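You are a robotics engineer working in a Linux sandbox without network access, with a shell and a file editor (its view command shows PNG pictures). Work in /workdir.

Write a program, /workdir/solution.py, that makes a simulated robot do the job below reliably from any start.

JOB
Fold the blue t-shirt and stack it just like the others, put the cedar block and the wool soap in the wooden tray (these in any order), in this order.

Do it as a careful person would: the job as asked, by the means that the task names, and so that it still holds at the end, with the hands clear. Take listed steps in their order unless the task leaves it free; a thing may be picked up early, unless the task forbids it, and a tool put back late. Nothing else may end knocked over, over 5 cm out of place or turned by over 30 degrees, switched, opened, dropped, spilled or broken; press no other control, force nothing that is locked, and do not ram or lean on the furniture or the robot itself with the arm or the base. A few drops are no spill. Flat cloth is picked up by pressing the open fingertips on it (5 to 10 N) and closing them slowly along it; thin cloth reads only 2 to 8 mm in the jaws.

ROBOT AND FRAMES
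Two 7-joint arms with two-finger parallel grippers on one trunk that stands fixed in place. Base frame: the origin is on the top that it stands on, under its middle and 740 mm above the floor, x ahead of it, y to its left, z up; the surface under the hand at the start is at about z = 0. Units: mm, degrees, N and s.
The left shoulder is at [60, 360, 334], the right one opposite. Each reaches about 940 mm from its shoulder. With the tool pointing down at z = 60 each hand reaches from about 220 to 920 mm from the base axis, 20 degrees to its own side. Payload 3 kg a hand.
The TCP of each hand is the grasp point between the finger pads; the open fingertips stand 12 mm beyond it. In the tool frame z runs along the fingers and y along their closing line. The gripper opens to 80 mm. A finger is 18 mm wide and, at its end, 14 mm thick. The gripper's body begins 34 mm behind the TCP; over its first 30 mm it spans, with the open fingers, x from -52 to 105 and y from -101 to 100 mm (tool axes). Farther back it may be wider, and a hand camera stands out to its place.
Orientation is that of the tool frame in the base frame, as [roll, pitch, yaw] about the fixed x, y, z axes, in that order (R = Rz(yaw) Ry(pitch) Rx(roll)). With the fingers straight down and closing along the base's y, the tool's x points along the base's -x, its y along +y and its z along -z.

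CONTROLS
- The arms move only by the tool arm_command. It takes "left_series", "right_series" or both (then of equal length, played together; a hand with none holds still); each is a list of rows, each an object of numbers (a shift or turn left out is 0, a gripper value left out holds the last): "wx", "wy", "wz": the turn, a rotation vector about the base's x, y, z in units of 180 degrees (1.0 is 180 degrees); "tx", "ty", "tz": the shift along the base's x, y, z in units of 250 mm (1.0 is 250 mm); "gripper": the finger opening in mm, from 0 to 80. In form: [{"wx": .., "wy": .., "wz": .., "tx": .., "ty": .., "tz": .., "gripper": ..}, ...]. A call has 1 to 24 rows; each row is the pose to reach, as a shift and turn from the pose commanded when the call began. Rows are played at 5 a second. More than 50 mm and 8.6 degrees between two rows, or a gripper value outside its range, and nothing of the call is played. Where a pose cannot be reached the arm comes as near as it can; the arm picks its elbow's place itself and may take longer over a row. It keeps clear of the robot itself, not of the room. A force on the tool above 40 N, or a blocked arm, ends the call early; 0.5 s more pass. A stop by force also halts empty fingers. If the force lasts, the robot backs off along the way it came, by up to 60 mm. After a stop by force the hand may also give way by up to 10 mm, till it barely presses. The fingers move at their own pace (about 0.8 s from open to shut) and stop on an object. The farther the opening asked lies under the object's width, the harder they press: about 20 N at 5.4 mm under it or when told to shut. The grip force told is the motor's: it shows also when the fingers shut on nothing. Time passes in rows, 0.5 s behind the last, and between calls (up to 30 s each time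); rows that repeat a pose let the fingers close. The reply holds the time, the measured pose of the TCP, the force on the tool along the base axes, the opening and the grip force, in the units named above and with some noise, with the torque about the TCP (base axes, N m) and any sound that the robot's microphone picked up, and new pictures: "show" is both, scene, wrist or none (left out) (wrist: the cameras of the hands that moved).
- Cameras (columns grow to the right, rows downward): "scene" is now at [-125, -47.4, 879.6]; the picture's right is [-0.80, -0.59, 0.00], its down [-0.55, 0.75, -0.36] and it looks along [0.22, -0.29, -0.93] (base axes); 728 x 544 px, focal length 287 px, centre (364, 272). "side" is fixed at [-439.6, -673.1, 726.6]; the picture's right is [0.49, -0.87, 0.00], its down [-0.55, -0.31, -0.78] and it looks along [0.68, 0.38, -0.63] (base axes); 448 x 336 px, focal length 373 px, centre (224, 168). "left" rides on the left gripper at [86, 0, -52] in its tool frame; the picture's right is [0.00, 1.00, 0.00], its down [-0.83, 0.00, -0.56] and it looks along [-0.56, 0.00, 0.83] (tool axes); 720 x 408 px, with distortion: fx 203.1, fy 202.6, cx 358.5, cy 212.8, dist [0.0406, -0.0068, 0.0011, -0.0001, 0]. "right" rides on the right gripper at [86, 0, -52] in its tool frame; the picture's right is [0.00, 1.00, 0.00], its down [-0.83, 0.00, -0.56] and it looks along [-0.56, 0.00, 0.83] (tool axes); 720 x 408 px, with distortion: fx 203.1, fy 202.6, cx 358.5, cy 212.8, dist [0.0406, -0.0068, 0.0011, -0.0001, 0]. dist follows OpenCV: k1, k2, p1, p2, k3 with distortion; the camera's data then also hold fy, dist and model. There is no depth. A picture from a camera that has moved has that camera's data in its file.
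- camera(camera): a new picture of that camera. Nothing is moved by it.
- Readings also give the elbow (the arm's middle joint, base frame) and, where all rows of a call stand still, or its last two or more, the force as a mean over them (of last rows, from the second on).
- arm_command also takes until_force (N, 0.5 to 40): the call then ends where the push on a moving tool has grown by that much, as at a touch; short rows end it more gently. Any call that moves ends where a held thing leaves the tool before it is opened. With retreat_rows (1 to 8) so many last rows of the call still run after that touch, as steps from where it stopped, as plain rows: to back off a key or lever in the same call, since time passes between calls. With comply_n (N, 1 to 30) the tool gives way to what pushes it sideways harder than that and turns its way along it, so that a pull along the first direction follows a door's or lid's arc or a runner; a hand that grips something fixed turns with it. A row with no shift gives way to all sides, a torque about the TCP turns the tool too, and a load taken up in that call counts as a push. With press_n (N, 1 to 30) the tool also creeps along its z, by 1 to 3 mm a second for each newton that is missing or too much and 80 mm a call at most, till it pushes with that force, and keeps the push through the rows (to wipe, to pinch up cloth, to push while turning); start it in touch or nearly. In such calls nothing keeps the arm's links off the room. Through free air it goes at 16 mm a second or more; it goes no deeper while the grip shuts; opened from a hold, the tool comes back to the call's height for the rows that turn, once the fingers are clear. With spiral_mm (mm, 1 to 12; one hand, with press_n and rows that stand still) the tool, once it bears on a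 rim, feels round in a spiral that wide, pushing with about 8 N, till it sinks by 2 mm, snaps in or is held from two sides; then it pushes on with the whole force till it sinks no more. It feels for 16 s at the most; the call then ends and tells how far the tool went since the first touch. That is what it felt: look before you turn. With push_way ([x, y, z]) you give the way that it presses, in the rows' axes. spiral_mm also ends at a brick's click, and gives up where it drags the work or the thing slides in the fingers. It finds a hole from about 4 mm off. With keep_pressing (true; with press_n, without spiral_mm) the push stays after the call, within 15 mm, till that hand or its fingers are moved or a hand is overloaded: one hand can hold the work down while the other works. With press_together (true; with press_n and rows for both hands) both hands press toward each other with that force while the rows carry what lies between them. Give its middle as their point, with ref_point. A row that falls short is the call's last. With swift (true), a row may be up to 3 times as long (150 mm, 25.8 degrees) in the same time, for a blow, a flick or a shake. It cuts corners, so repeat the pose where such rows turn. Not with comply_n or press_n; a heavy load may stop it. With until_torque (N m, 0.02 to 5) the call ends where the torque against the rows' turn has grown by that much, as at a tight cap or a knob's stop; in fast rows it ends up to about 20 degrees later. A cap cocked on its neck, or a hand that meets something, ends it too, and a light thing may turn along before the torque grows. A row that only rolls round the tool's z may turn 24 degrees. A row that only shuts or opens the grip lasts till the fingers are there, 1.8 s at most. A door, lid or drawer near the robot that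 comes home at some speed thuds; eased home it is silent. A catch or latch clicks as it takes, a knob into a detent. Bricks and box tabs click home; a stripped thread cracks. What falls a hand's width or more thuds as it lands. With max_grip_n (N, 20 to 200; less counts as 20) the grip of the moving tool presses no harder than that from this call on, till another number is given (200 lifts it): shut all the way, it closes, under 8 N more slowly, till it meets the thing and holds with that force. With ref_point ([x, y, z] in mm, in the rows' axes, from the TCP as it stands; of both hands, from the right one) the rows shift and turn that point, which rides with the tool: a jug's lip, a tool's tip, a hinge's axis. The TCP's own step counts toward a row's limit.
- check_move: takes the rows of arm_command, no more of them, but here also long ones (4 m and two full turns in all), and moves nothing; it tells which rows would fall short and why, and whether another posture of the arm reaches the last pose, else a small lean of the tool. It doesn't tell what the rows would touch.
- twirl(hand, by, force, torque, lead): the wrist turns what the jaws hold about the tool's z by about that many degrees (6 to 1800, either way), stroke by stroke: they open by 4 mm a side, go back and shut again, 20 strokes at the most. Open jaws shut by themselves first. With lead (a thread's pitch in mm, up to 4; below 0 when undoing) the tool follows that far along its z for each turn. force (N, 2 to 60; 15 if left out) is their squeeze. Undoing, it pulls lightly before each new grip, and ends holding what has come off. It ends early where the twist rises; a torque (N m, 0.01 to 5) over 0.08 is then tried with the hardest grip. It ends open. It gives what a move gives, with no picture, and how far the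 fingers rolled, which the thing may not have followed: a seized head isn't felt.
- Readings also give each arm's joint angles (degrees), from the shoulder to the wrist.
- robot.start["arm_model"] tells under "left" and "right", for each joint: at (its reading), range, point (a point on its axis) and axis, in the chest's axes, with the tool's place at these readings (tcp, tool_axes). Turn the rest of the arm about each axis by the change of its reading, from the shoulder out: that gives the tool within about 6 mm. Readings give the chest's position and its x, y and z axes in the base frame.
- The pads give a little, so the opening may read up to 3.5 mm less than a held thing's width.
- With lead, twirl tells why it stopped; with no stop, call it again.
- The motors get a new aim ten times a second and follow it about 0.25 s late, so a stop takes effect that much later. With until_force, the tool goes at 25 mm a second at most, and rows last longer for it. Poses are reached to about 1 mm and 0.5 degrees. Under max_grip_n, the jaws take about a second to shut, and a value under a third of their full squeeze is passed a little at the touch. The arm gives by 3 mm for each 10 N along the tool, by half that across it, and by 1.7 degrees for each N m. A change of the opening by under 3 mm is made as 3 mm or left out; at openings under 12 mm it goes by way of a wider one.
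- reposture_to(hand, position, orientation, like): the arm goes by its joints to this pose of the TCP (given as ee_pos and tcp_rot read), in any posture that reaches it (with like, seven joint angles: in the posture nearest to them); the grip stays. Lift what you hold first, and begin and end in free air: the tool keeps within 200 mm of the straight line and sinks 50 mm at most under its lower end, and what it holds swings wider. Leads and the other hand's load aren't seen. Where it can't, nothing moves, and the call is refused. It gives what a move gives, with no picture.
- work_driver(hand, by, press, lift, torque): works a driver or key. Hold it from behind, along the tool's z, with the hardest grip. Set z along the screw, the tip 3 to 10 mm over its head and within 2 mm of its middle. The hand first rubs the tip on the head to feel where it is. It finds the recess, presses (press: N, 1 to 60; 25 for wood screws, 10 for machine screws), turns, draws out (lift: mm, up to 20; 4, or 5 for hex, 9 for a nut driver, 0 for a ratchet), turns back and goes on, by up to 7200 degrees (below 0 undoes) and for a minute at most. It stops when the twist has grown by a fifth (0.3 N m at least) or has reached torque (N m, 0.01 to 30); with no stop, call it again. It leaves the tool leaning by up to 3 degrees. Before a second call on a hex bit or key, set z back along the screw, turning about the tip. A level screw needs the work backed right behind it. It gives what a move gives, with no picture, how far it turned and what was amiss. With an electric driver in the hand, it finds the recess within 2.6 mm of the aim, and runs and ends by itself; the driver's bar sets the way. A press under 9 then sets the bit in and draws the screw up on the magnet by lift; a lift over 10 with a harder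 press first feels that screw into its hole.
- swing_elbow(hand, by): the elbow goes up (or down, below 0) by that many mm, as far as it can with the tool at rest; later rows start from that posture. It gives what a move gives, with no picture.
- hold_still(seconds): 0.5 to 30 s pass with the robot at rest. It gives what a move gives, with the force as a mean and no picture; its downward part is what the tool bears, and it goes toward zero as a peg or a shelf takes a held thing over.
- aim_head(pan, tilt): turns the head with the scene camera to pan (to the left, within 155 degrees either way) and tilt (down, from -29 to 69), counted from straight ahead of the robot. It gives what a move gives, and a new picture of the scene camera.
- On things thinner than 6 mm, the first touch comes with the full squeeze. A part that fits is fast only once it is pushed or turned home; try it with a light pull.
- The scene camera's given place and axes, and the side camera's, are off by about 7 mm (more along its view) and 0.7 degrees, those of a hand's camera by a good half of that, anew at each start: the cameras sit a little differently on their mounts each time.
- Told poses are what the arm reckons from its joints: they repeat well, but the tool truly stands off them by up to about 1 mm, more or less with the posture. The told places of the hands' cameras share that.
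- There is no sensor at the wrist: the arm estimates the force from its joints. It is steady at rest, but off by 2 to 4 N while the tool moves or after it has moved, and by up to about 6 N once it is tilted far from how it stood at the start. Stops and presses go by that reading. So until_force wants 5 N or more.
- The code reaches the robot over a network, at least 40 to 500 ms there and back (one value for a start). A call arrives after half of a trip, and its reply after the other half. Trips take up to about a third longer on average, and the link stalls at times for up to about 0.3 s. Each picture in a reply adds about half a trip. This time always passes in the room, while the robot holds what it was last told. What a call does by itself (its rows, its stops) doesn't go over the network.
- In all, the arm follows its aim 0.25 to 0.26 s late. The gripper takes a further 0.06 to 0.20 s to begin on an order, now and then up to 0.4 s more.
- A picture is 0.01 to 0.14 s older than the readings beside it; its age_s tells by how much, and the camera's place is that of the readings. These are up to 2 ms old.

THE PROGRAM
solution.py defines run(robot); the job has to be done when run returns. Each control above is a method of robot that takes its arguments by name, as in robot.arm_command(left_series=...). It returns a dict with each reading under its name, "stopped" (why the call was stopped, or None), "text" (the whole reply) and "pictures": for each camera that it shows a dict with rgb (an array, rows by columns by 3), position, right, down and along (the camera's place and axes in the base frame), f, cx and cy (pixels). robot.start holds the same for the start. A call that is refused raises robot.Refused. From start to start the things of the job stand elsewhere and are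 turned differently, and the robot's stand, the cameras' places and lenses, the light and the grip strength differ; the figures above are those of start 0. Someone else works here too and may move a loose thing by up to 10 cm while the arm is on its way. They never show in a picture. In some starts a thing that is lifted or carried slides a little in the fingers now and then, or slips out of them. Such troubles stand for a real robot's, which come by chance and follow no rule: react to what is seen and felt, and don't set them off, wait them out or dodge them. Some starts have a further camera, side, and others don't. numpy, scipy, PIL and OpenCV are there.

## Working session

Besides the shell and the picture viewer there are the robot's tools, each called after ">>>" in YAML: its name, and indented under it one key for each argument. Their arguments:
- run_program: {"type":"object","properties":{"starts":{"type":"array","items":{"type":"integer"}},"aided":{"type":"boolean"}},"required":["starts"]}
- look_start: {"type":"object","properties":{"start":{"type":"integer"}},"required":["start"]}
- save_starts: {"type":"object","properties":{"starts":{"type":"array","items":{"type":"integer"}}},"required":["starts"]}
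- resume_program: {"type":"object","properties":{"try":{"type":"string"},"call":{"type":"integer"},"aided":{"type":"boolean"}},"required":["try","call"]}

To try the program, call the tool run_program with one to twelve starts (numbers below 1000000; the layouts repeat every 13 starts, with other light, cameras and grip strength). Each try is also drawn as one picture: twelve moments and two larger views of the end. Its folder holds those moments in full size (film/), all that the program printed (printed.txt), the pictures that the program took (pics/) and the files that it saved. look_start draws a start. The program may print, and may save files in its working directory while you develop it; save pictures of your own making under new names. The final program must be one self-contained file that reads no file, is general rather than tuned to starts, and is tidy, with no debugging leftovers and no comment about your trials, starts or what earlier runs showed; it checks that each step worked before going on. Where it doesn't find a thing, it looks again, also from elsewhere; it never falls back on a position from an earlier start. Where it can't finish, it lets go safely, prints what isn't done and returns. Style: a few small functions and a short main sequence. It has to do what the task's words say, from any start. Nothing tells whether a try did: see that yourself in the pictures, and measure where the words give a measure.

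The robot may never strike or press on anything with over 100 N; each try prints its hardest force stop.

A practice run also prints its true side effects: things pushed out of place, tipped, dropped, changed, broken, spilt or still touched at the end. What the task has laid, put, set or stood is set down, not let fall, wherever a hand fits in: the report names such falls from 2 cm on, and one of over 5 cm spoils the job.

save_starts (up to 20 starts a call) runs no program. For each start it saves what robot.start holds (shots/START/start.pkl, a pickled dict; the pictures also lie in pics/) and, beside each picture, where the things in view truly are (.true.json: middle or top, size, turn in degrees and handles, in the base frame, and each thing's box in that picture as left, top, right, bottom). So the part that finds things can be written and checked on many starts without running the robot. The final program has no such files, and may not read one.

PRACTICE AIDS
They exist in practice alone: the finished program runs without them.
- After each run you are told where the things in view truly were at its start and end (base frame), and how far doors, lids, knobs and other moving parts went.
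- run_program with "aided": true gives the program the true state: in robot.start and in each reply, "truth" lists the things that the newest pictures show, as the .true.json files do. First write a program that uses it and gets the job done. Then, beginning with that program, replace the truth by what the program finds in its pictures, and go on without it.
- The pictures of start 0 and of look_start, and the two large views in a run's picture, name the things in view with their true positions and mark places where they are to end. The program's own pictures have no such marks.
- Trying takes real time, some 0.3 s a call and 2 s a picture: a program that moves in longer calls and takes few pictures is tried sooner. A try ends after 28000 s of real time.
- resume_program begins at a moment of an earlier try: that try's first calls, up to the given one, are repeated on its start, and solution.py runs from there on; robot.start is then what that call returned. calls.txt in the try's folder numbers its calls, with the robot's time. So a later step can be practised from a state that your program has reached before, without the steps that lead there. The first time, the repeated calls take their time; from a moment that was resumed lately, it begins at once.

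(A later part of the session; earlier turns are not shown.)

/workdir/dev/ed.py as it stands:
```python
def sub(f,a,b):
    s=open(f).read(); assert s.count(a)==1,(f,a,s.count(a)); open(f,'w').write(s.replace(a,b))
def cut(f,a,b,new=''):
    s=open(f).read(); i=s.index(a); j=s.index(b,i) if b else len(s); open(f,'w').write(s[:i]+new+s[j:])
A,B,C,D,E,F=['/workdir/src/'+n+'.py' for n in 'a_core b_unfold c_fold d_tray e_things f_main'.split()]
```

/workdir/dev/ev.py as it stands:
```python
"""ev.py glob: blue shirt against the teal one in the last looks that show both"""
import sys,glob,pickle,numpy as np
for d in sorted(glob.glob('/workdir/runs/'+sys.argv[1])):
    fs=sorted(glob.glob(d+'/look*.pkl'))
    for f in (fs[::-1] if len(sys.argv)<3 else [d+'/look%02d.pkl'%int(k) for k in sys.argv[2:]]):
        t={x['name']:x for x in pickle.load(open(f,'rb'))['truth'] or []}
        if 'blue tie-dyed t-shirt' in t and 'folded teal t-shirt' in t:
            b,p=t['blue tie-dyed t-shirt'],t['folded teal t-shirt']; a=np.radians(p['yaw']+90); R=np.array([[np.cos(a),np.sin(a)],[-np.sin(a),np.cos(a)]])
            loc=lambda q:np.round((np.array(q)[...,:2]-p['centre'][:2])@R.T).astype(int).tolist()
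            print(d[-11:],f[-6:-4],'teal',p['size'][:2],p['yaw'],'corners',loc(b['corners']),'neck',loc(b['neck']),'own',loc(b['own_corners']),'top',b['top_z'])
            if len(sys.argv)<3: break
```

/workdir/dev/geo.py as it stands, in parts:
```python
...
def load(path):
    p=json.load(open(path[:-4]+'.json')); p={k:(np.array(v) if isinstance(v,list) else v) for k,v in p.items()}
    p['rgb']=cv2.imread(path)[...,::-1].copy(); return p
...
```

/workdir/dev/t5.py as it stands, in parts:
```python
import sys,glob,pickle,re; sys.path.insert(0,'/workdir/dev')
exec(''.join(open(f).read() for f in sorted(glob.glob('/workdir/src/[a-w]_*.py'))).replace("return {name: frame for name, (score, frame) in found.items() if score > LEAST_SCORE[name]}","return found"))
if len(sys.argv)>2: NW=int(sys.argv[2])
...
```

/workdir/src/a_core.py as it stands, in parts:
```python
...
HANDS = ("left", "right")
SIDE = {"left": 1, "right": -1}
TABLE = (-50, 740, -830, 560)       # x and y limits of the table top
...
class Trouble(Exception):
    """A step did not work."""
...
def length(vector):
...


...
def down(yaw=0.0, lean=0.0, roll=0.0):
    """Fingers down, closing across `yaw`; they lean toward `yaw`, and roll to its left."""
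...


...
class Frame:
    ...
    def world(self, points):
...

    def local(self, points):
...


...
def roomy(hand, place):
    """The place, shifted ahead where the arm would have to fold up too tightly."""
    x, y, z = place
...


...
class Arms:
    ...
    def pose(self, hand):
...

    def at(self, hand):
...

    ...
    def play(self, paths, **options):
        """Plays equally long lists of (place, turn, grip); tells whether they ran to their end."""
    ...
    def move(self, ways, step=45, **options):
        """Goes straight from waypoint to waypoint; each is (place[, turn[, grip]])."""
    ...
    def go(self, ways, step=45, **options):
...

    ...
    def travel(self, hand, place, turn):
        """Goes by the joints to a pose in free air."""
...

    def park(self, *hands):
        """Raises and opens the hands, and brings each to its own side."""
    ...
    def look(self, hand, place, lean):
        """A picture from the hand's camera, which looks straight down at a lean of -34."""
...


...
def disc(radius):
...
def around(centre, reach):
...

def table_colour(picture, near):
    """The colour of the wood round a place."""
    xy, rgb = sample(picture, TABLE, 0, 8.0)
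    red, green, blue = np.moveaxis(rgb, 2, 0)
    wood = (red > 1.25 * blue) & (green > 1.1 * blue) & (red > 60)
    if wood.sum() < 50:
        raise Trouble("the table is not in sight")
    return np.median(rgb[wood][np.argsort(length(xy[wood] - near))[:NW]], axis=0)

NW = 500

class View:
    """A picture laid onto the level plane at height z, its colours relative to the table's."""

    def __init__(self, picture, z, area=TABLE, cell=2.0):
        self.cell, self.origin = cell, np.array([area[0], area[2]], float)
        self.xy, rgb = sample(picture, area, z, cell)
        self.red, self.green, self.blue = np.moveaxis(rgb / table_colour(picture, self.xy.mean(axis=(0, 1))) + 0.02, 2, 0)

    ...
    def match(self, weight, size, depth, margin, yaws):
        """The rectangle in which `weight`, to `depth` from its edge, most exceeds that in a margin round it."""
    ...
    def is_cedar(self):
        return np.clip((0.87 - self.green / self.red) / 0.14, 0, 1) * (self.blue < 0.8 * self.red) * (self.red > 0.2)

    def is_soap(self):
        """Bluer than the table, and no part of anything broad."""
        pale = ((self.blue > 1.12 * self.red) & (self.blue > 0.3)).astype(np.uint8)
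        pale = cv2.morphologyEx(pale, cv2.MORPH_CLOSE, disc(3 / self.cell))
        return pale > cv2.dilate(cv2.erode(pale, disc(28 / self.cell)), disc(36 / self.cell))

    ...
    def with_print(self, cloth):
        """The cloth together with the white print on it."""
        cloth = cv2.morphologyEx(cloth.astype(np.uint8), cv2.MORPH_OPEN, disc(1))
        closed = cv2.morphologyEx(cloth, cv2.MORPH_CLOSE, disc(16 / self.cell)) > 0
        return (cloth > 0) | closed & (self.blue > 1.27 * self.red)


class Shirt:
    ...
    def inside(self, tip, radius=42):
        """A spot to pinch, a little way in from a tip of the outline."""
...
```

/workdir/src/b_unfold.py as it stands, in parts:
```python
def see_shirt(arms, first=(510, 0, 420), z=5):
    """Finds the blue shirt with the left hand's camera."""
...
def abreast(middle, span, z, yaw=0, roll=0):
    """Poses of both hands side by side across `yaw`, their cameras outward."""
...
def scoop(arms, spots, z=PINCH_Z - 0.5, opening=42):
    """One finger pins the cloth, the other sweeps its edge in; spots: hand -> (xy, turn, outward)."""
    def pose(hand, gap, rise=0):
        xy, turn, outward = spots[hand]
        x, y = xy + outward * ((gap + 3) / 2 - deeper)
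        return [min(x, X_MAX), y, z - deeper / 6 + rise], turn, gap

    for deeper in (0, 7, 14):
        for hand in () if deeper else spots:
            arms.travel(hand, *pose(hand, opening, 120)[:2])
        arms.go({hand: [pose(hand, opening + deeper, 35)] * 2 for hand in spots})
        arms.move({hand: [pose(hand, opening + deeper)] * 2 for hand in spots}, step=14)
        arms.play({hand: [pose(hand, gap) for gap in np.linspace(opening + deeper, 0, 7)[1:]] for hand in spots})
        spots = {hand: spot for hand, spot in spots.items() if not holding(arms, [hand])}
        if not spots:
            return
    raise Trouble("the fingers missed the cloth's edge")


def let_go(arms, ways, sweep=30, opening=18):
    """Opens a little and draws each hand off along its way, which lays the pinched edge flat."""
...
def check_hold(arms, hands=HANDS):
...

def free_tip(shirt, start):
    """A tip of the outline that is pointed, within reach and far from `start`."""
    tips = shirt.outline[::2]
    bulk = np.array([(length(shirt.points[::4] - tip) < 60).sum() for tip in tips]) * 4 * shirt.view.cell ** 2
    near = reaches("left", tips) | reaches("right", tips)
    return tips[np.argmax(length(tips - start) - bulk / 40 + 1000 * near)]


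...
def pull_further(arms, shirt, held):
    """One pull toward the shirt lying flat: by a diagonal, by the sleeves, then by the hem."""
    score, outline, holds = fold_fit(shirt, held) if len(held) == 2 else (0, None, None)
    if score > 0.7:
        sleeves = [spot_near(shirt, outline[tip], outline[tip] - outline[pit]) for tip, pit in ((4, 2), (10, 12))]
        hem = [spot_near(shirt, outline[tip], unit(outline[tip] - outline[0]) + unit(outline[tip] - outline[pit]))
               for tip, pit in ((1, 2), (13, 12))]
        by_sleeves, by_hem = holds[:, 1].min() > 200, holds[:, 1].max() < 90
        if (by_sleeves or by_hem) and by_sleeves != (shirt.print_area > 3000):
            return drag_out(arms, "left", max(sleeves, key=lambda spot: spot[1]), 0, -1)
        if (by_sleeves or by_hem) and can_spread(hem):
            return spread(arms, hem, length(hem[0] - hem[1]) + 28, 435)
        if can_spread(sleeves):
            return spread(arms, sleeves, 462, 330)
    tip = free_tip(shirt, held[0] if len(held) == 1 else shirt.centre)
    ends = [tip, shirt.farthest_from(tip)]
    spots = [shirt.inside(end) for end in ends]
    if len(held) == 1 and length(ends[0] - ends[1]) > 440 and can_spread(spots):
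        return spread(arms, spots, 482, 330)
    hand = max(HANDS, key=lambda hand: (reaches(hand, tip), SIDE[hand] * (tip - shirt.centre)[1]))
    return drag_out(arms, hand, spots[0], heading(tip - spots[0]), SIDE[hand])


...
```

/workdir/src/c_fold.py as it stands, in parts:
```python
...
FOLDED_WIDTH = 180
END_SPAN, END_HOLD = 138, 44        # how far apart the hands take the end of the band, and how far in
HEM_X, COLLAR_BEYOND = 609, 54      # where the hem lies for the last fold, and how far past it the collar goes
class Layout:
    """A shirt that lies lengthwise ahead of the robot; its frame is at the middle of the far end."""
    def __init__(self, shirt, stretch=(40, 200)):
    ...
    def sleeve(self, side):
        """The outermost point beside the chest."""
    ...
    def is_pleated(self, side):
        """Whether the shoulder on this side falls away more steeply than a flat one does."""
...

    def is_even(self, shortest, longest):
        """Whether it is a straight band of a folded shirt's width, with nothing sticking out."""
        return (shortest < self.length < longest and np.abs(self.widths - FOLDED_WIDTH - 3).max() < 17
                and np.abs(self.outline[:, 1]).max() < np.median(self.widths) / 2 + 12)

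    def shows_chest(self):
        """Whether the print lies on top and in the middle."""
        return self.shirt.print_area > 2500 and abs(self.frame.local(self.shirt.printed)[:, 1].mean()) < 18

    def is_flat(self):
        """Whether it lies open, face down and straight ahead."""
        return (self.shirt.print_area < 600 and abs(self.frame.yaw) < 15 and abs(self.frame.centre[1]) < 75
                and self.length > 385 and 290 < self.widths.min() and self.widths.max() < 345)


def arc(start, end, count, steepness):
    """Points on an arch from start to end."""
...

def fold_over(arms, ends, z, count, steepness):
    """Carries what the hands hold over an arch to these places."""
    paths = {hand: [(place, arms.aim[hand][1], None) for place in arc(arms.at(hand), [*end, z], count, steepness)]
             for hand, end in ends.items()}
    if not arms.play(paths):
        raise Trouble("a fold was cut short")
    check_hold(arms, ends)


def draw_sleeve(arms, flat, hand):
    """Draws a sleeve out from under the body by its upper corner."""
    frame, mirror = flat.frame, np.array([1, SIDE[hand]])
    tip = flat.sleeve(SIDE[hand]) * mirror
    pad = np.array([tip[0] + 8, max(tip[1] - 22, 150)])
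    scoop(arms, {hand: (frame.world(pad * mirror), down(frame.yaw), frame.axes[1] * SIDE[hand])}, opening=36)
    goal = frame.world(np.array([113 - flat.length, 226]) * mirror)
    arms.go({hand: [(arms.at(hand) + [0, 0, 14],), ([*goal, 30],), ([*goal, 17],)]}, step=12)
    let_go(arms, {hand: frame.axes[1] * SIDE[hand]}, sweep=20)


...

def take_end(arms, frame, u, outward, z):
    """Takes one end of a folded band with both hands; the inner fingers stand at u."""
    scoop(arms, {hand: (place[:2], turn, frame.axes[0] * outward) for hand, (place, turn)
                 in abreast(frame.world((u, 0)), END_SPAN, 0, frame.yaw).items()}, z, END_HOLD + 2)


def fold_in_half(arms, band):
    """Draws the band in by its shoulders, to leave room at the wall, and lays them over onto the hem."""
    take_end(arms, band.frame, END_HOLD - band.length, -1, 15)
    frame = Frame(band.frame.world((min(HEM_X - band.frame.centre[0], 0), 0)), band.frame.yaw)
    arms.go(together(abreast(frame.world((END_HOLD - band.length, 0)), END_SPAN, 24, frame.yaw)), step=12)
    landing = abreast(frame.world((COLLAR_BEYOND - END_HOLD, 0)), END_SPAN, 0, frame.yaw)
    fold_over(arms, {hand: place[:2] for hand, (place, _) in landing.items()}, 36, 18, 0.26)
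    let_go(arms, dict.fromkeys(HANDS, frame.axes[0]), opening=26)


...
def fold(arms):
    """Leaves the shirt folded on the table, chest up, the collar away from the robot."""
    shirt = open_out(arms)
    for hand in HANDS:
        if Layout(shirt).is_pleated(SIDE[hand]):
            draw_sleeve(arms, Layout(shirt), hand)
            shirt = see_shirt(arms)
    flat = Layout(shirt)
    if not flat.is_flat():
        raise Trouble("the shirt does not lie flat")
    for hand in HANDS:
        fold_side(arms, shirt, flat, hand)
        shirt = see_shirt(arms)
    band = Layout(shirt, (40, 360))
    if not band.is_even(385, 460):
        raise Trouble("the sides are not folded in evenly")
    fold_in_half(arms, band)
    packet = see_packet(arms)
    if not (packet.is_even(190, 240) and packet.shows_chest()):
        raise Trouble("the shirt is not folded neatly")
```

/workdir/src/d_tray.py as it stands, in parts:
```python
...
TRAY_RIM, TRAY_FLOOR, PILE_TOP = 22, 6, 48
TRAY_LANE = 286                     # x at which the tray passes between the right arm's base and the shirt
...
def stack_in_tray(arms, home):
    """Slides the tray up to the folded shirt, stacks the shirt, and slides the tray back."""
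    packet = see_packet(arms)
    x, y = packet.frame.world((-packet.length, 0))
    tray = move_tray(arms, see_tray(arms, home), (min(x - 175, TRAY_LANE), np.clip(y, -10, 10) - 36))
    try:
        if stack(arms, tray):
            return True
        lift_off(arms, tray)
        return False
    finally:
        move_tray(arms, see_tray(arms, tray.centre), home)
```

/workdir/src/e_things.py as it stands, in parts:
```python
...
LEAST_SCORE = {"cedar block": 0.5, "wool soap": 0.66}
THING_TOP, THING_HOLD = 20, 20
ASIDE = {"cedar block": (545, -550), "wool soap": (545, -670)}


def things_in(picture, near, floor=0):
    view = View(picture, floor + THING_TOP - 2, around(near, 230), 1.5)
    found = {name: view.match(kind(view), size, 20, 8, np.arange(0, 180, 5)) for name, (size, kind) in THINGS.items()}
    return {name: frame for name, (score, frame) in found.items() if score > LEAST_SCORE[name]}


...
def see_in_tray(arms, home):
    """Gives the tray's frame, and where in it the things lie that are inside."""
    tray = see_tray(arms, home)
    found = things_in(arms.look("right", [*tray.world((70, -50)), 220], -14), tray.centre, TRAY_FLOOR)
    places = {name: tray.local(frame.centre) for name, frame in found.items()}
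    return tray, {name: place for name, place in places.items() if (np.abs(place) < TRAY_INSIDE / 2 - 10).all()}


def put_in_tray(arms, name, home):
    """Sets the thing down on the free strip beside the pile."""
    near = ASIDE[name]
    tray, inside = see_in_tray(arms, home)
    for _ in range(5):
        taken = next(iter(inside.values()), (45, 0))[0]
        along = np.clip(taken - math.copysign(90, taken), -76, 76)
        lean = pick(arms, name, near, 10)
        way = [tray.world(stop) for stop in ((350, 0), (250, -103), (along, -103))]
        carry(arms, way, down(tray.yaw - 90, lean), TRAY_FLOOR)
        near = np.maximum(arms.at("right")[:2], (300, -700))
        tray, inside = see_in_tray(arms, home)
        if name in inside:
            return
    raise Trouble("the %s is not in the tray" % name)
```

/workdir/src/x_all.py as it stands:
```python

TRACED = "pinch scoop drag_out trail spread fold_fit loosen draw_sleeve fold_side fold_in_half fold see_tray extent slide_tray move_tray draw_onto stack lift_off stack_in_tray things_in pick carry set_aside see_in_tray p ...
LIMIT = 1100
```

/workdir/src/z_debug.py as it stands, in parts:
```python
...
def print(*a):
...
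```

View /workdir/pics/t.png

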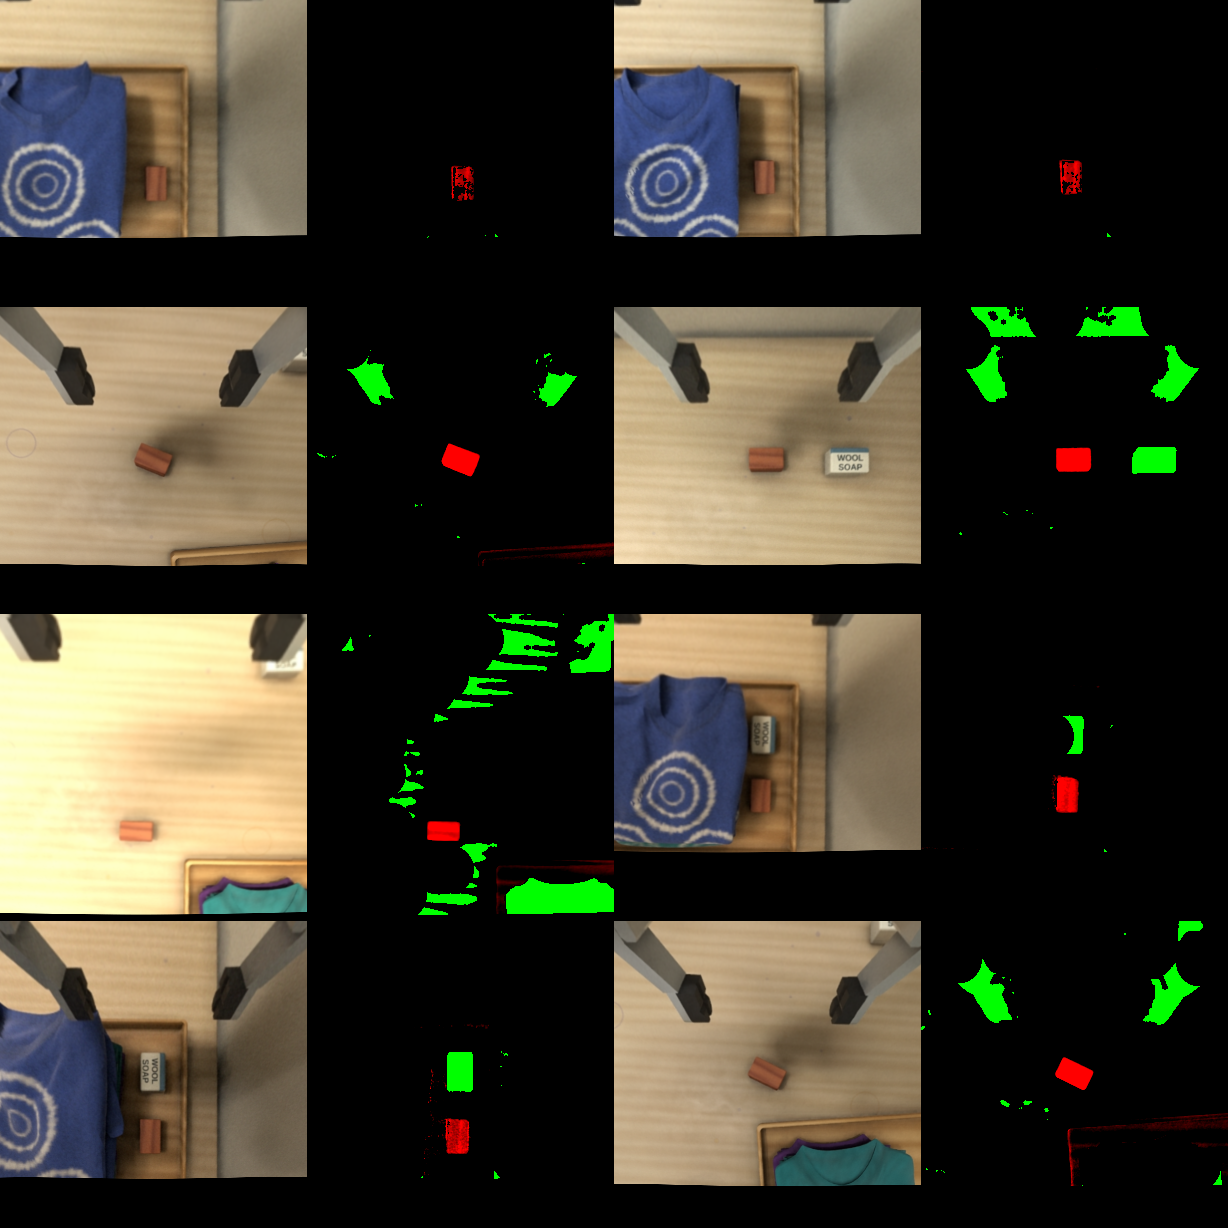

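```bash
cd /workdir && cat > dev/t7.py <<'E'
import sys,glob,pickle,re; sys.path.insert(0,'/workdir/dev')
exec(''.join(open(f).read() for f in sorted(glob.glob('/workdir/src/[a-w]_*.py'))))
np.set_printoptions(precision=2,suppress=True,linewidth=200)
for d in sorted(glob.glob('/workdir/runs/0[23][245]_start[678]*')):
    out=[]
    for l in open(d+'/log.txt'):
        if l.startswith('LOOK'): k=int(l.split()[1])
        m=re.match(r'> things_in pic [\[(]([-0-9.]+), ?([-0-9.]+)[\])] ?(\d*)',l)
        if not m: continue
        near,floor=np.array([float(m[1]),float(m[2])]),int(m[3] or 0)
        if floor: near=near+(0,-103)
        D=pickle.load(open(d+'/look%02d.pkl'%k,'rb')); t={x['name']:x for x in D['truth'] or []}
        if 'wool soap' not in t or 'cedar block' not in t: continue
        c=np.array(t['wool soap']['centre'][:2]); cb=np.array(t['cedar block']['centre'][:2])
        if np.abs(c-near).max()>110 or length(c-cb)<30 or np.abs(cb-near).max()>150: continue
        v=View(D['pic'],floor+18,around(near,230),1.5)
        s=length(v.xy-c)<13; b=length(v.xy-cb)<9
        tb=(length(v.xy-c)>60)&(length(v.xy-cb)>60)&(length(v.xy-near)<120)&(v.xy[...,0]>270)
        br,bg,gr=v.blue/v.red,v.blue/v.green,v.green/v.red
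        out.append((floor,np.median(br[s]),np.median(bg[s]),*( [np.percentile(br[tb],98),np.percentile(bg[tb],98)] if tb.sum()>100 else [0,0]),np.median(gr[b]),np.percentile(br[b],90)))
    for fl in (0,6):
        o=np.array([x[1:] for x in out if x[0]==fl])
        if len(o): print(d[-11:],fl,len(o),'soap b/r %.2f b/g %.2f'%tuple(o[:,:2].min(0)),'table b/r %.2f b/g %.2f'%tuple(np.median(o[:,2:4],axis=0)),'cedar g/r %.2f b/r %.2f'%tuple(o[:,4:].max(0)))
E
python3 dev/t7.py
```

```text
022_start61 0 2 soap b/r 1.28 b/g 1.15 table b/r 1.09 b/g 1.06 cedar g/r 0.70 b/r 0.65
024_start64 0 2 soap b/r 1.29 b/g 1.16 table b/r 1.07 b/g 1.05 cedar g/r 0.71 b/r 0.67
024_start65 0 4 soap b/r 1.25 b/g 1.14 table b/r 1.10 b/g 1.07 cedar g/r 0.70 b/r 0.64
024_start65 6 1 soap b/r 1.63 b/g 1.31 table b/r 0.00 b/g 0.00 cedar g/r 0.74 b/r 0.72
024_start66 0 8 soap b/r 1.26 b/g 1.14 table b/r 1.18 b/g 1.10 cedar g/r 0.77 b/r 0.76
024_start66 6 5 soap b/r 1.64 b/g 1.31 table b/r 0.00 b/g 0.00 cedar g/r 0.76 b/r 0.78
024_start67 0 8 soap b/r 1.26 b/g 1.14 table b/r 1.10 b/g 1.07 cedar g/r 0.73 b/r 0.68
024_start67 6 5 soap b/r 1.59 b/g 1.27 table b/r 0.00 b/g 0.00 cedar g/r 0.76 b/r 0.76
024_start68 0 4 soap b/r 1.26 b/g 1.15 table b/r 1.09 b/g 1.07 cedar g/r 0.70 b/r 0.65
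024_start68 6 1 soap b/r 1.54 b/g 1.27 table b/r 0.00 b/g 0.00 cedar g/r 0.74 b/r 0.73
024_start69 0 5 soap b/r 1.26 b/g 1.15 table b/r 1.08 b/g 1.06 cedar g/r 0.72 b/r 0.68
024_start69 6 2 soap b/r 1.57 b/g 1.27 table b/r 0.00 b/g 0.00 cedar g/r 0.74 b/r 0.72
032_start71 0 4 soap b/r 1.26 b/g 1.14 table b/r 1.09 b/g 1.06 cedar g/r 0.70 b/r 0.66
032_start71 6 1 soap b/r 1.62 b/g 1.31 table b/r 0.00 b/g 0.00 cedar g/r 0.75 b/r 0.78
032_start72 0 4 soap b/r 1.26 b/g 1.14 table b/r 1.09 b/g 1.07 cedar g/r 0.69 b/r 0.63
032_start72 6 1 soap b/r 1.61 b/g 1.30 table b/r 0.00 b/g 0.00 cedar g/r 0.73 b/r 0.72
032_start73 0 3 soap b/r 1.30 b/g 1.15 table b/r 1.09 b/g 1.05 cedar g/r 0.71 b/r 0.67
032_start74 0 4 soap b/r 1.26 b/g 1.14 table b/r 1.09 b/g 1.06 cedar g/r 0.71 b/r 0.66
032_start74 6 1 soap b/r 1.68 b/g 1.33 table b/r 0.00 b/g 0.00 cedar g/r 0.74 b/r 0.74
032_start77 0 2 soap b/r 1.31 b/g 1.16 table b/r 1.08 b/g 1.06 cedar g/r 0.71 b/r 0.66
035_start78 0 2 soap b/r 1.28 b/g 1.15 table b/r 1.09 b/g 1.06 cedar g/r 0.69 b/r 0.63
035_start81 0 2 soap b/r 1.28 b/g 1.15 table b/r 1.09 b/g 1.06 cedar g/r 0.73 b/r 0.67
035_start81 6 1 soap b/r 1.60 b/g 1.29 table b/r 0.00 b/g 0.00 cedar g/r 0.76 b/r 0.78
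035_start82 0 3 soap b/r 1.27 b/g 1.14 table b/r 1.22 b/g 1.05 cedar g/r 0.76 b/r 0.72
035_start82 6 1 soap b/r 1.50 b/g 1.22 table b/r 0.00 b/g 0.00 cedar g/r 0.76 b/r 0.74
035_start83 0 2 soap b/r 1.31 b/g 1.18 table b/r 1.09 b/g 1.07 cedar g/r 0.69 b/r 0.63
035_start84 0 2 soap b/r 1.28 b/g 1.14 table b/r 1.08 b/g 1.05 cedar g/r 0.70 b/r 0.65
035_start84 6 1 soap b/r 1.60 b/g 1.27 table b/r 0.00 b/g 0.00 cedar g/r 0.78 b/r 0.79
035_start85 0 2 soap b/r 1.28 b/g 1.15 table b/r 1.10 b/g 1.07 cedar g/r 0.71 b/r 0.67
035_start85 6 1 soap b/r 1.63 b/g 1.29 table b/r 0.00 b/g 0.00 cedar g/r 0.75 b/r 0.73
```

```bash
cd /workdir && python3 - <<'E'
exec(open('dev/ed.py').read())
sub(A,"[:NW]], axis=0)\n\nNW = 500\n","[:500]], axis=0)\n")
sub(A,"(self.blue < 0.8 * self.red) * (self.red > 0.2)","(self.blue < 0.92 * self.red) * (self.red > 0.2)")
sub(A,"pale = ((self.blue > 1.12 * self.red) & (self.blue > 0.3)).astype(np.uint8)\n        pale = cv2.morphologyEx(pale, cv2","pale = (self.blue > 1.12 * self.red) & (self.blue > 1.07 * self.green) & (self.blue > 0.3)\n        pale = cv2.morphologyEx(pale.astype(np.uint8), cv2")
sub(E,'''def things_in(picture, near, floor=0):
    view = View(picture, floor + THING_TOP - 2, around(near, 230), 1.5)
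''','''def things_in(picture, near, floor=0):
    """The things that show in the part of the picture that the fingers leave free."""
    free = dict(picture, rgb=picture["rgb"][:round(picture["cy"] + 0.27 * picture["f"])])
    view = View(free, floor + THING_TOP - 2, around(near, 230), 1.5)
''')
E
python3 dev/t5.py '0[23][245]_start[678]*'
```

```text
cedar block 0 84 lowest good [(0.56, '4_start66/look82'), (0.58, '4_start66/look90'), (0.62, '4_start66/look86'), (0.66, '4_start66/look94')] 
     highest bad [(0.59, '4_start66/look93', 23), (0.58, '4_start66/look89', 23), (0.58, '4_start66/look81', 23), (0.57, '4_start66/look85', 23)] 
     miss [('4_start68/look38', 0.5, 28)]
cedar block 6 46 lowest good [(0.6, '5_start84/look32'), (0.6, '5_start84/look34'), (0.6, '5_start84/look40'), (0.64, '4_start66/look74')] 
     highest bad [(0.03, '4_start67/look53', 593), (0.01, '4_start69/look25', 390), (0.01, '2_start74/look26', 380), (0.01, '2_start71/look31', 376)] 
     miss [('5_start82/look42', 0.0, 163)]
wool soap 0 118 lowest good [(0.43, '4_start67/look65'), (0.49, '2_start71/look19'), (0.53, '4_start67/look14'), (0.62, '2_start73/look31')] 
     highest bad [(0.59, '5_start81/look16', 507), (0.58, '5_start82/look16', 510), (0.52, '4_start65/look37', 275), (0.51, '5_start83/look38', 520)] 
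     miss [('2_start61/look04', 0.19, 313), ('4_start64/look29', 0.04, 216), ('4_start65/look37', 0.52, 275), ('4_start66/look14', 0.5, 278), ('4_start68/look14', 0.42, 257)]
wool soap 6 20 lowest good [(0.52, '4_start68/look36'), (0.68, '5_start82/look42'), (0.82, '2_start74/look40'), (0.82, '5_start84/look40')] 
     highest bad [(0.74, '2_start71/look37', 312), (0.68, '4_start65/look53', 320), (0.64, '2_start74/look26', 318), (0.63, '4_start67/look67', 115)] 
     miss [('4_start67/look63', 0.63, 159), ('4_start67/look67', 0.63, 115)]
```

```bash
cd /workdir && python3 - <<'E'
exec(open('dev/ed.py').read())
sub(A,"& (self.blue > 0.3)\n","& (self.blue > 0.7)\n")
sub(E,'''    """The things that show in the part of the picture that the fingers leave free."""
    free = dict(picture, rgb=picture["rgb"][:round(picture["cy"] + 0.27 * picture["f"])])
    view = View(free, floor''','''    view = View(picture, floor''')
E
python3 dev/t5.py '0[23][245]_start[678]*'
```

```text
cedar block 0 84 lowest good [(0.63, '4_start66/look90'), (0.69, '4_start66/look82'), (0.72, '4_start66/look86'), (0.73, '4_start69/look37')] 
     highest bad [(0.65, '4_start66/look16', 16), (0.59, '4_start66/look93', 23), (0.59, '2_start74/look16', 21), (0.58, '4_start66/look89', 23)] 
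     miss [('4_start68/look38', 0.51, 28)]
cedar block 6 46 lowest good [(0.6, '5_start84/look32'), (0.6, '5_start84/look34'), (0.6, '5_start84/look40'), (0.64, '4_start66/look74')] 
     highest bad [(0.03, '4_start67/look53', 593), (0.01, '4_start69/look25', 390), (0.01, '2_start74/look26', 380), (0.01, '2_start71/look31', 376)] 
     miss [('5_start82/look42', 0.0, 163)]
wool soap 0 126 lowest good [(0.77, '2_start74/look14'), (0.79, '2_start61/look04'), (0.79, '4_start66/look14'), (0.79, '5_start84/look29')] 
     highest bad [(0.66, '5_start81/look15', 13), (0.64, '5_start85/look15', 410), (0.62, '5_start78/look41', 372), (0.61, '5_start83/look38', 347)] 
     miss [('4_start67/look65', 0.39, 171)]
wool soap 6 22 lowest good [(0.7, '5_start82/look42'), (0.81, '4_start68/look36'), (0.87, '4_start67/look71'), (0.87, '4_start67/look75')] 
     highest bad [(0.06, '4_start67/look59', 435), (0.03, '5_start84/look34', 364), (0.03, '4_start67/look57', 432), (0.02, '4_start65/look53', 443)] 
     miss []
```

```bash
cd /workdir && python3 - <<'E'
exec(open('dev/ed.py').read())
sub(A,'''def table_colour(picture, near):
    """The colour of the wood round a place."""''','''def table_colour(picture, near, count):
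    """The colour of the wood, from so many points round a place."""''')
sub(A,"[:500]], axis=0)\n","[:count]], axis=0)\n")
sub(A,"def __init__(self, picture, z, area=TABLE, cell=2.0):","def __init__(self, picture, z, area=TABLE, cell=2.0, wood=4000):")
sub(A,"        self.red, self.green, self.blue = np.moveaxis(rgb / table_colour(picture, self.xy.mean(axis=(0, 1))) + 0.02, 2, 0)",
"        table = table_colour(picture, self.xy.mean(axis=(0, 1)), wood)\n        self.red, self.green, self.blue = np.moveaxis(rgb / table + 0.02, 2, 0)")
sub(E,"around(near, 230), 1.5)","around(near, 230), 1.5, wood=500)")
sub(E,"def things_in(picture, near, floor=0):","def things_in(picture, near, floor=0, leeway=0.0):")
sub(E,"if score > LEAST_SCORE[name]}","if score > LEAST_SCORE[name] - leeway}")
sub(E,'''    found = things_in(arms.look("right", [*tray.world((70, -50)), 220], -14), tray.centre, TRAY_FLOOR)
''','''    picture = arms.look("right", [*tray.world((70, -50)), 220], -14)
    found = things_in(picture, tray.world((0, STRIP)), TRAY_FLOOR, 0.2)
''')
sub(E,"ASIDE = {","STRIP = -103                        # where, across the tray, the free strip beside the pile runs\nSLOTS = {\"cedar block\": -45, \"wool soap\": 45}\nASIDE = {")
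sub(E,'''        taken = next(iter(inside.values()), (45, 0))[0]
''','''        taken = next((place[0] for other, place in inside.items() if other != name), -SLOTS[name])
''')
sub(E,"((350, 0), (250, -103), (along, -103))","((350, 0), (250, STRIP), (along, STRIP))")
# print at the edge
sub(A,'''        closed = cv2.morphologyEx(cloth, cv2.MORPH_CLOSE, disc(16 / self.cell)) > 0
        return (cloth > 0) | closed & (self.blue > 1.27 * self.red)''','''        closed = cv2.morphologyEx(cloth, cv2.MORPH_CLOSE, disc(16 / self.cell)) > 0
        return (cloth > 0) | closed & (self.blue > 1.27 * self.red)''')
cut(C,"    def is_even(","    def shows_chest",'''    def is_even(self, shortest, longest):
        """Whether it is a straight band of a folded shirt's width, with nothing sticking out."""
        width = np.median(self.widths)
        return (shortest < self.length < longest and abs(width - FOLDED_WIDTH - 3) < 18
                and np.abs(self.widths - width).max() < 18 and np.abs(self.outline[:, 1]).max() < width / 2 + 12)

''')
sub(C,"self.length > 385 and 290","self.length > 375 and 290")
sub(C,"band.is_even(385, 460)","band.is_even(380, 460)")
cut(C,"def fold_over(","def take_end(",'''def fold_over(arms, ends, count, steepness):
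    """Carries what the hands hold over an arch to these places; tells whether they got there."""
    arrived = arms.play({hand: [(place, arms.aim[hand][1], None) for place in arc(arms.at(hand), end, count, steepness)]
                         for hand, end in ends.items()})
    check_hold(arms)
    return arrived


def draw_sleeves(arms, flat):
    """Draws the sleeves out from under the body by their upper corners."""
    def beside(hand, u, v):
        return flat.frame.world((u, v * SIDE[hand]))

    tips = {hand: flat.sleeve(SIDE[hand]) for hand in HANDS}
    outward = {hand: flat.frame.axes[1] * SIDE[hand] for hand in HANDS}
    scoop(arms, {hand: (beside(hand, u + 8, max(abs(v) - 22, 150)), down(flat.frame.yaw), outward[hand])
                 for hand, (u, v) in tips.items()}, opening=36)
    arms.go({hand: [([*arms.at(hand)[:2], 30],)] for hand in HANDS}, step=12)
    arms.move({hand: [([*beside(hand, 113 - flat.length, 226), 30],)] for hand in HANDS}, step=12, until_force=7)
    arms.move({hand: [([*arms.at(hand)[:2], 17],)] for hand in HANDS}, step=12)
    let_go(arms, outward, sweep=20)


def fold_side(arms, shirt, flat, near):
    """Folds one side in: its own hand takes the sleeve, the other the corner of the hem."""
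    side, far = SIDE[near], HANDS[near == "left"]
    frame, mirror = flat.frame, np.array([1, side])
    outline = frame.local(shirt.outline) * mirror
    upper = outline[outline[:, 0] < -flat.length / 2]
    row = upper[np.argmax(upper @ (-0.3, 1)), 0] + 20
    pads = {hand: np.array([u, outline[np.abs(outline[:, 0] - u) < 6, 1].max() - 24])
            for hand, u in ((near, row), (far, -22))}
    outward = frame.axes[1] * side
    scoop(arms, {hand: (frame.world(pad * mirror), down(frame.yaw), outward) for hand, pad in pads.items()})
    ends = {hand: [*frame.world((u, FOLDED_WIDTH + 9 - v) * mirror), 24] for hand, (u, v) in pads.items()}
    fold_over(arms, ends, 14, 0.4)
    for hand in (far, near):
        arms.go({hand: [(ends[hand],)]}, step=20)
        let_go(arms, {hand: -outward}, opening=26)
        arms.park(hand)


''')
sub(C,'''    landing = abreast(frame.world((COLLAR_BEYOND - END_HOLD, 0)), END_SPAN, 0, frame.yaw)
    fold_over(arms, {hand: place[:2] for hand, (place, _) in landing.items()}, 36, 18, 0.26)
''','''    landing = abreast(frame.world((COLLAR_BEYOND - END_HOLD, 0)), END_SPAN, 36, frame.yaw)
    if not fold_over(arms, {hand: place for hand, (place, _) in landing.items()}, 18, 0.26):
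        raise Trouble("the last fold was cut short")
''')
sub(C,'''    for hand in HANDS:
        if Layout(shirt).is_pleated(SIDE[hand]):
            draw_sleeve(arms, Layout(shirt), hand)
            shirt = see_shirt(arms)
''','''    if any(Layout(shirt).is_pleated(side) for side in (1, -1)):
        draw_sleeves(arms, Layout(shirt))
        shirt = see_shirt(arms)
''')
sub(B,'''            arms.travel(hand, *pose(hand, opening, 120)[:2])
''','''            place, turn, _ = pose(hand, opening, 120)
            arms.travel(hand, roomy(hand, place), turn)
''')
sub(B,"        arms.move({hand: [pose(hand, opening + deeper)] * 2 for hand in spots}, step=14)","        arms.go({hand: [pose(hand, opening + deeper)] * 2 for hand in spots}, step=14)")
sub(B,'''def free_tip(shirt, start):
    """A tip of the outline that is pointed, within reach and far from `start`."""''','''def free_tip(shirt, held):
    """A tip of the outline that is pointed, within reach and far from where the shirt was held."""''')
sub(B,"    return tips[np.argmax(length(tips - start) - bulk / 40 + 1000 * near)]","    return tips[np.argmax(length(tips[:, None] - held).min(axis=1) - bulk / 40 + 1000 * near)]")
sub(B,"    tip = free_tip(shirt, held[0] if len(held) == 1 else shirt.centre)","    tip = free_tip(shirt, held)")
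sub(D,'''    x, y = packet.frame.world((-packet.length, 0))
''','''    x, y = packet.shirt.outline[:, 0].min(), packet.frame.world((-packet.length, 0))[1]
''')
sub(D,"min(x - 175, TRAY_LANE)","min(x - 177, TRAY_LANE)")
E
sed -i 's/draw_sleeve /draw_sleeves /' src/x_all.py; sed -i 's/ > LEAST_SCORE\[name\]}"/ > LEAST_SCORE[name] - leeway}"/' dev/t5.py; python3 dev/t5.py '035_start8*' | grep -v miss; grep -n "def see_packet" -A3 src/c_fold.py; python3 dev/ev.py '035*'; python3 dev/stages.py '035_start8[1245]' 1.6 0 9
```

```text
cedar block 0 28 lowest good [(0.76, '5_start82/look40'), (0.78, '5_start84/look30'), (0.84, '5_start85/look29'), (0.85, '5_start81/look30')] 
     highest bad [(0.08, '5_start82/look39', 282), (0.0, '5_start85/look35', 305), (0.0, '5_start85/look34', 306), (0.0, '5_start84/look38', 357)] 
cedar block 6 12 lowest good [(0.6, '5_start84/look32'), (0.6, '5_start84/look34'), (0.6, '5_start84/look40'), (0.67, '5_start81/look34')] 
     highest bad [(0.0, '5_start85/look27', 368), (0.0, '5_start84/look28', 371), (0.0, '5_start82/look42', 163), (0.0, '5_start82/look28', 740)] 
wool soap 0 26 lowest good [(0.79, '5_start84/look29'), (0.82, '5_start84/look35'), (0.83, '5_start84/look13'), (0.83, '5_start84/look38')] 
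     highest bad [(0.66, '5_start81/look15', 13), (0.64, '5_start85/look15', 410), (0.61, '5_start83/look38', 347), (0.58, '5_start82/look16', 510)] 
wool soap 6 5 lowest good [(0.7, '5_start82/look42'), (0.87, '5_start84/look40'), (0.9, '5_start85/look37'), (0.92, '5_start81/look38')] 
     highest bad [(0.03, '5_start84/look34', 364), (0.01, '5_start85/look33', 566), (0.01, '5_start85/look31', 413), (0.01, '5_start85/look27', 560)] 
118:def see_packet(arms):
119-    return Layout(see_shirt(arms, (530, 0, 300), 20), (45, 180))
120-
121-
035_start78 49 teal [189.0, 229.0] -89.0 corners [[182, 99], [186, -87], [382, -69], [371, 116]] neck [384, 12] own [[359, 52], [332, -43], [258, 41], [272, -22]] top 40.0
035_start79 40 teal [189.0, 229.0] -89.0 corners [[363, 720], [285, 400], [515, 326], [526, 814]] neck [345, 666] own [[457, 306], [328, 557], [521, 814], [286, 413]] top 35.0
035_start80 37 teal [189.0, 229.0] -95.0 corners [[140, 781], [346, 736], [341, 858], [189, 929]] neck [196, 753] own [[245, 817], [319, 815], [321, 760], [188, 819]] top 64.0
035_start81 38 teal [189.0, 229.0] -89.0 corners [[-98, 94], [-104, -87], [93, -95], [104, 83]] neck [108, -1] own [[79, 18], [89, -44], [25, 50], [-3, -38]] top 82.0
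035_start82 42 teal [189.0, 229.0] -90.0 corners [[-91, 95], [-93, -93], [100, -93], [109, 91]] neck [114, -11] own [[105, 33], [75, -38], [-29, -34], [12, -21]] top 83.0
035_start83 48 teal [189.0, 229.0] -89.0 corners [[95, 371], [75, 275], [265, 324], [254, 385]] neck [214, 344] own [[107, 303], [190, 333], [148, 329], [189, 319]] top 570.0
035_start84 40 teal [189.0, 229.0] -90.0 corners [[-96, 93], [-101, -80], [99, -92], [112, 89]] neck [111, 4] own [[102, 22], [83, -31], [7, 19], [10, -31]] top 82.0
035_start85 37 teal [189.0, 229.0] -90.0 corners [[-92, 102], [-99, -91], [107, -92], [100, 106]] neck [113, 3] own [[87, 33], [91, -45], [-7, 40], [7, 23]] top 80.0
4
```

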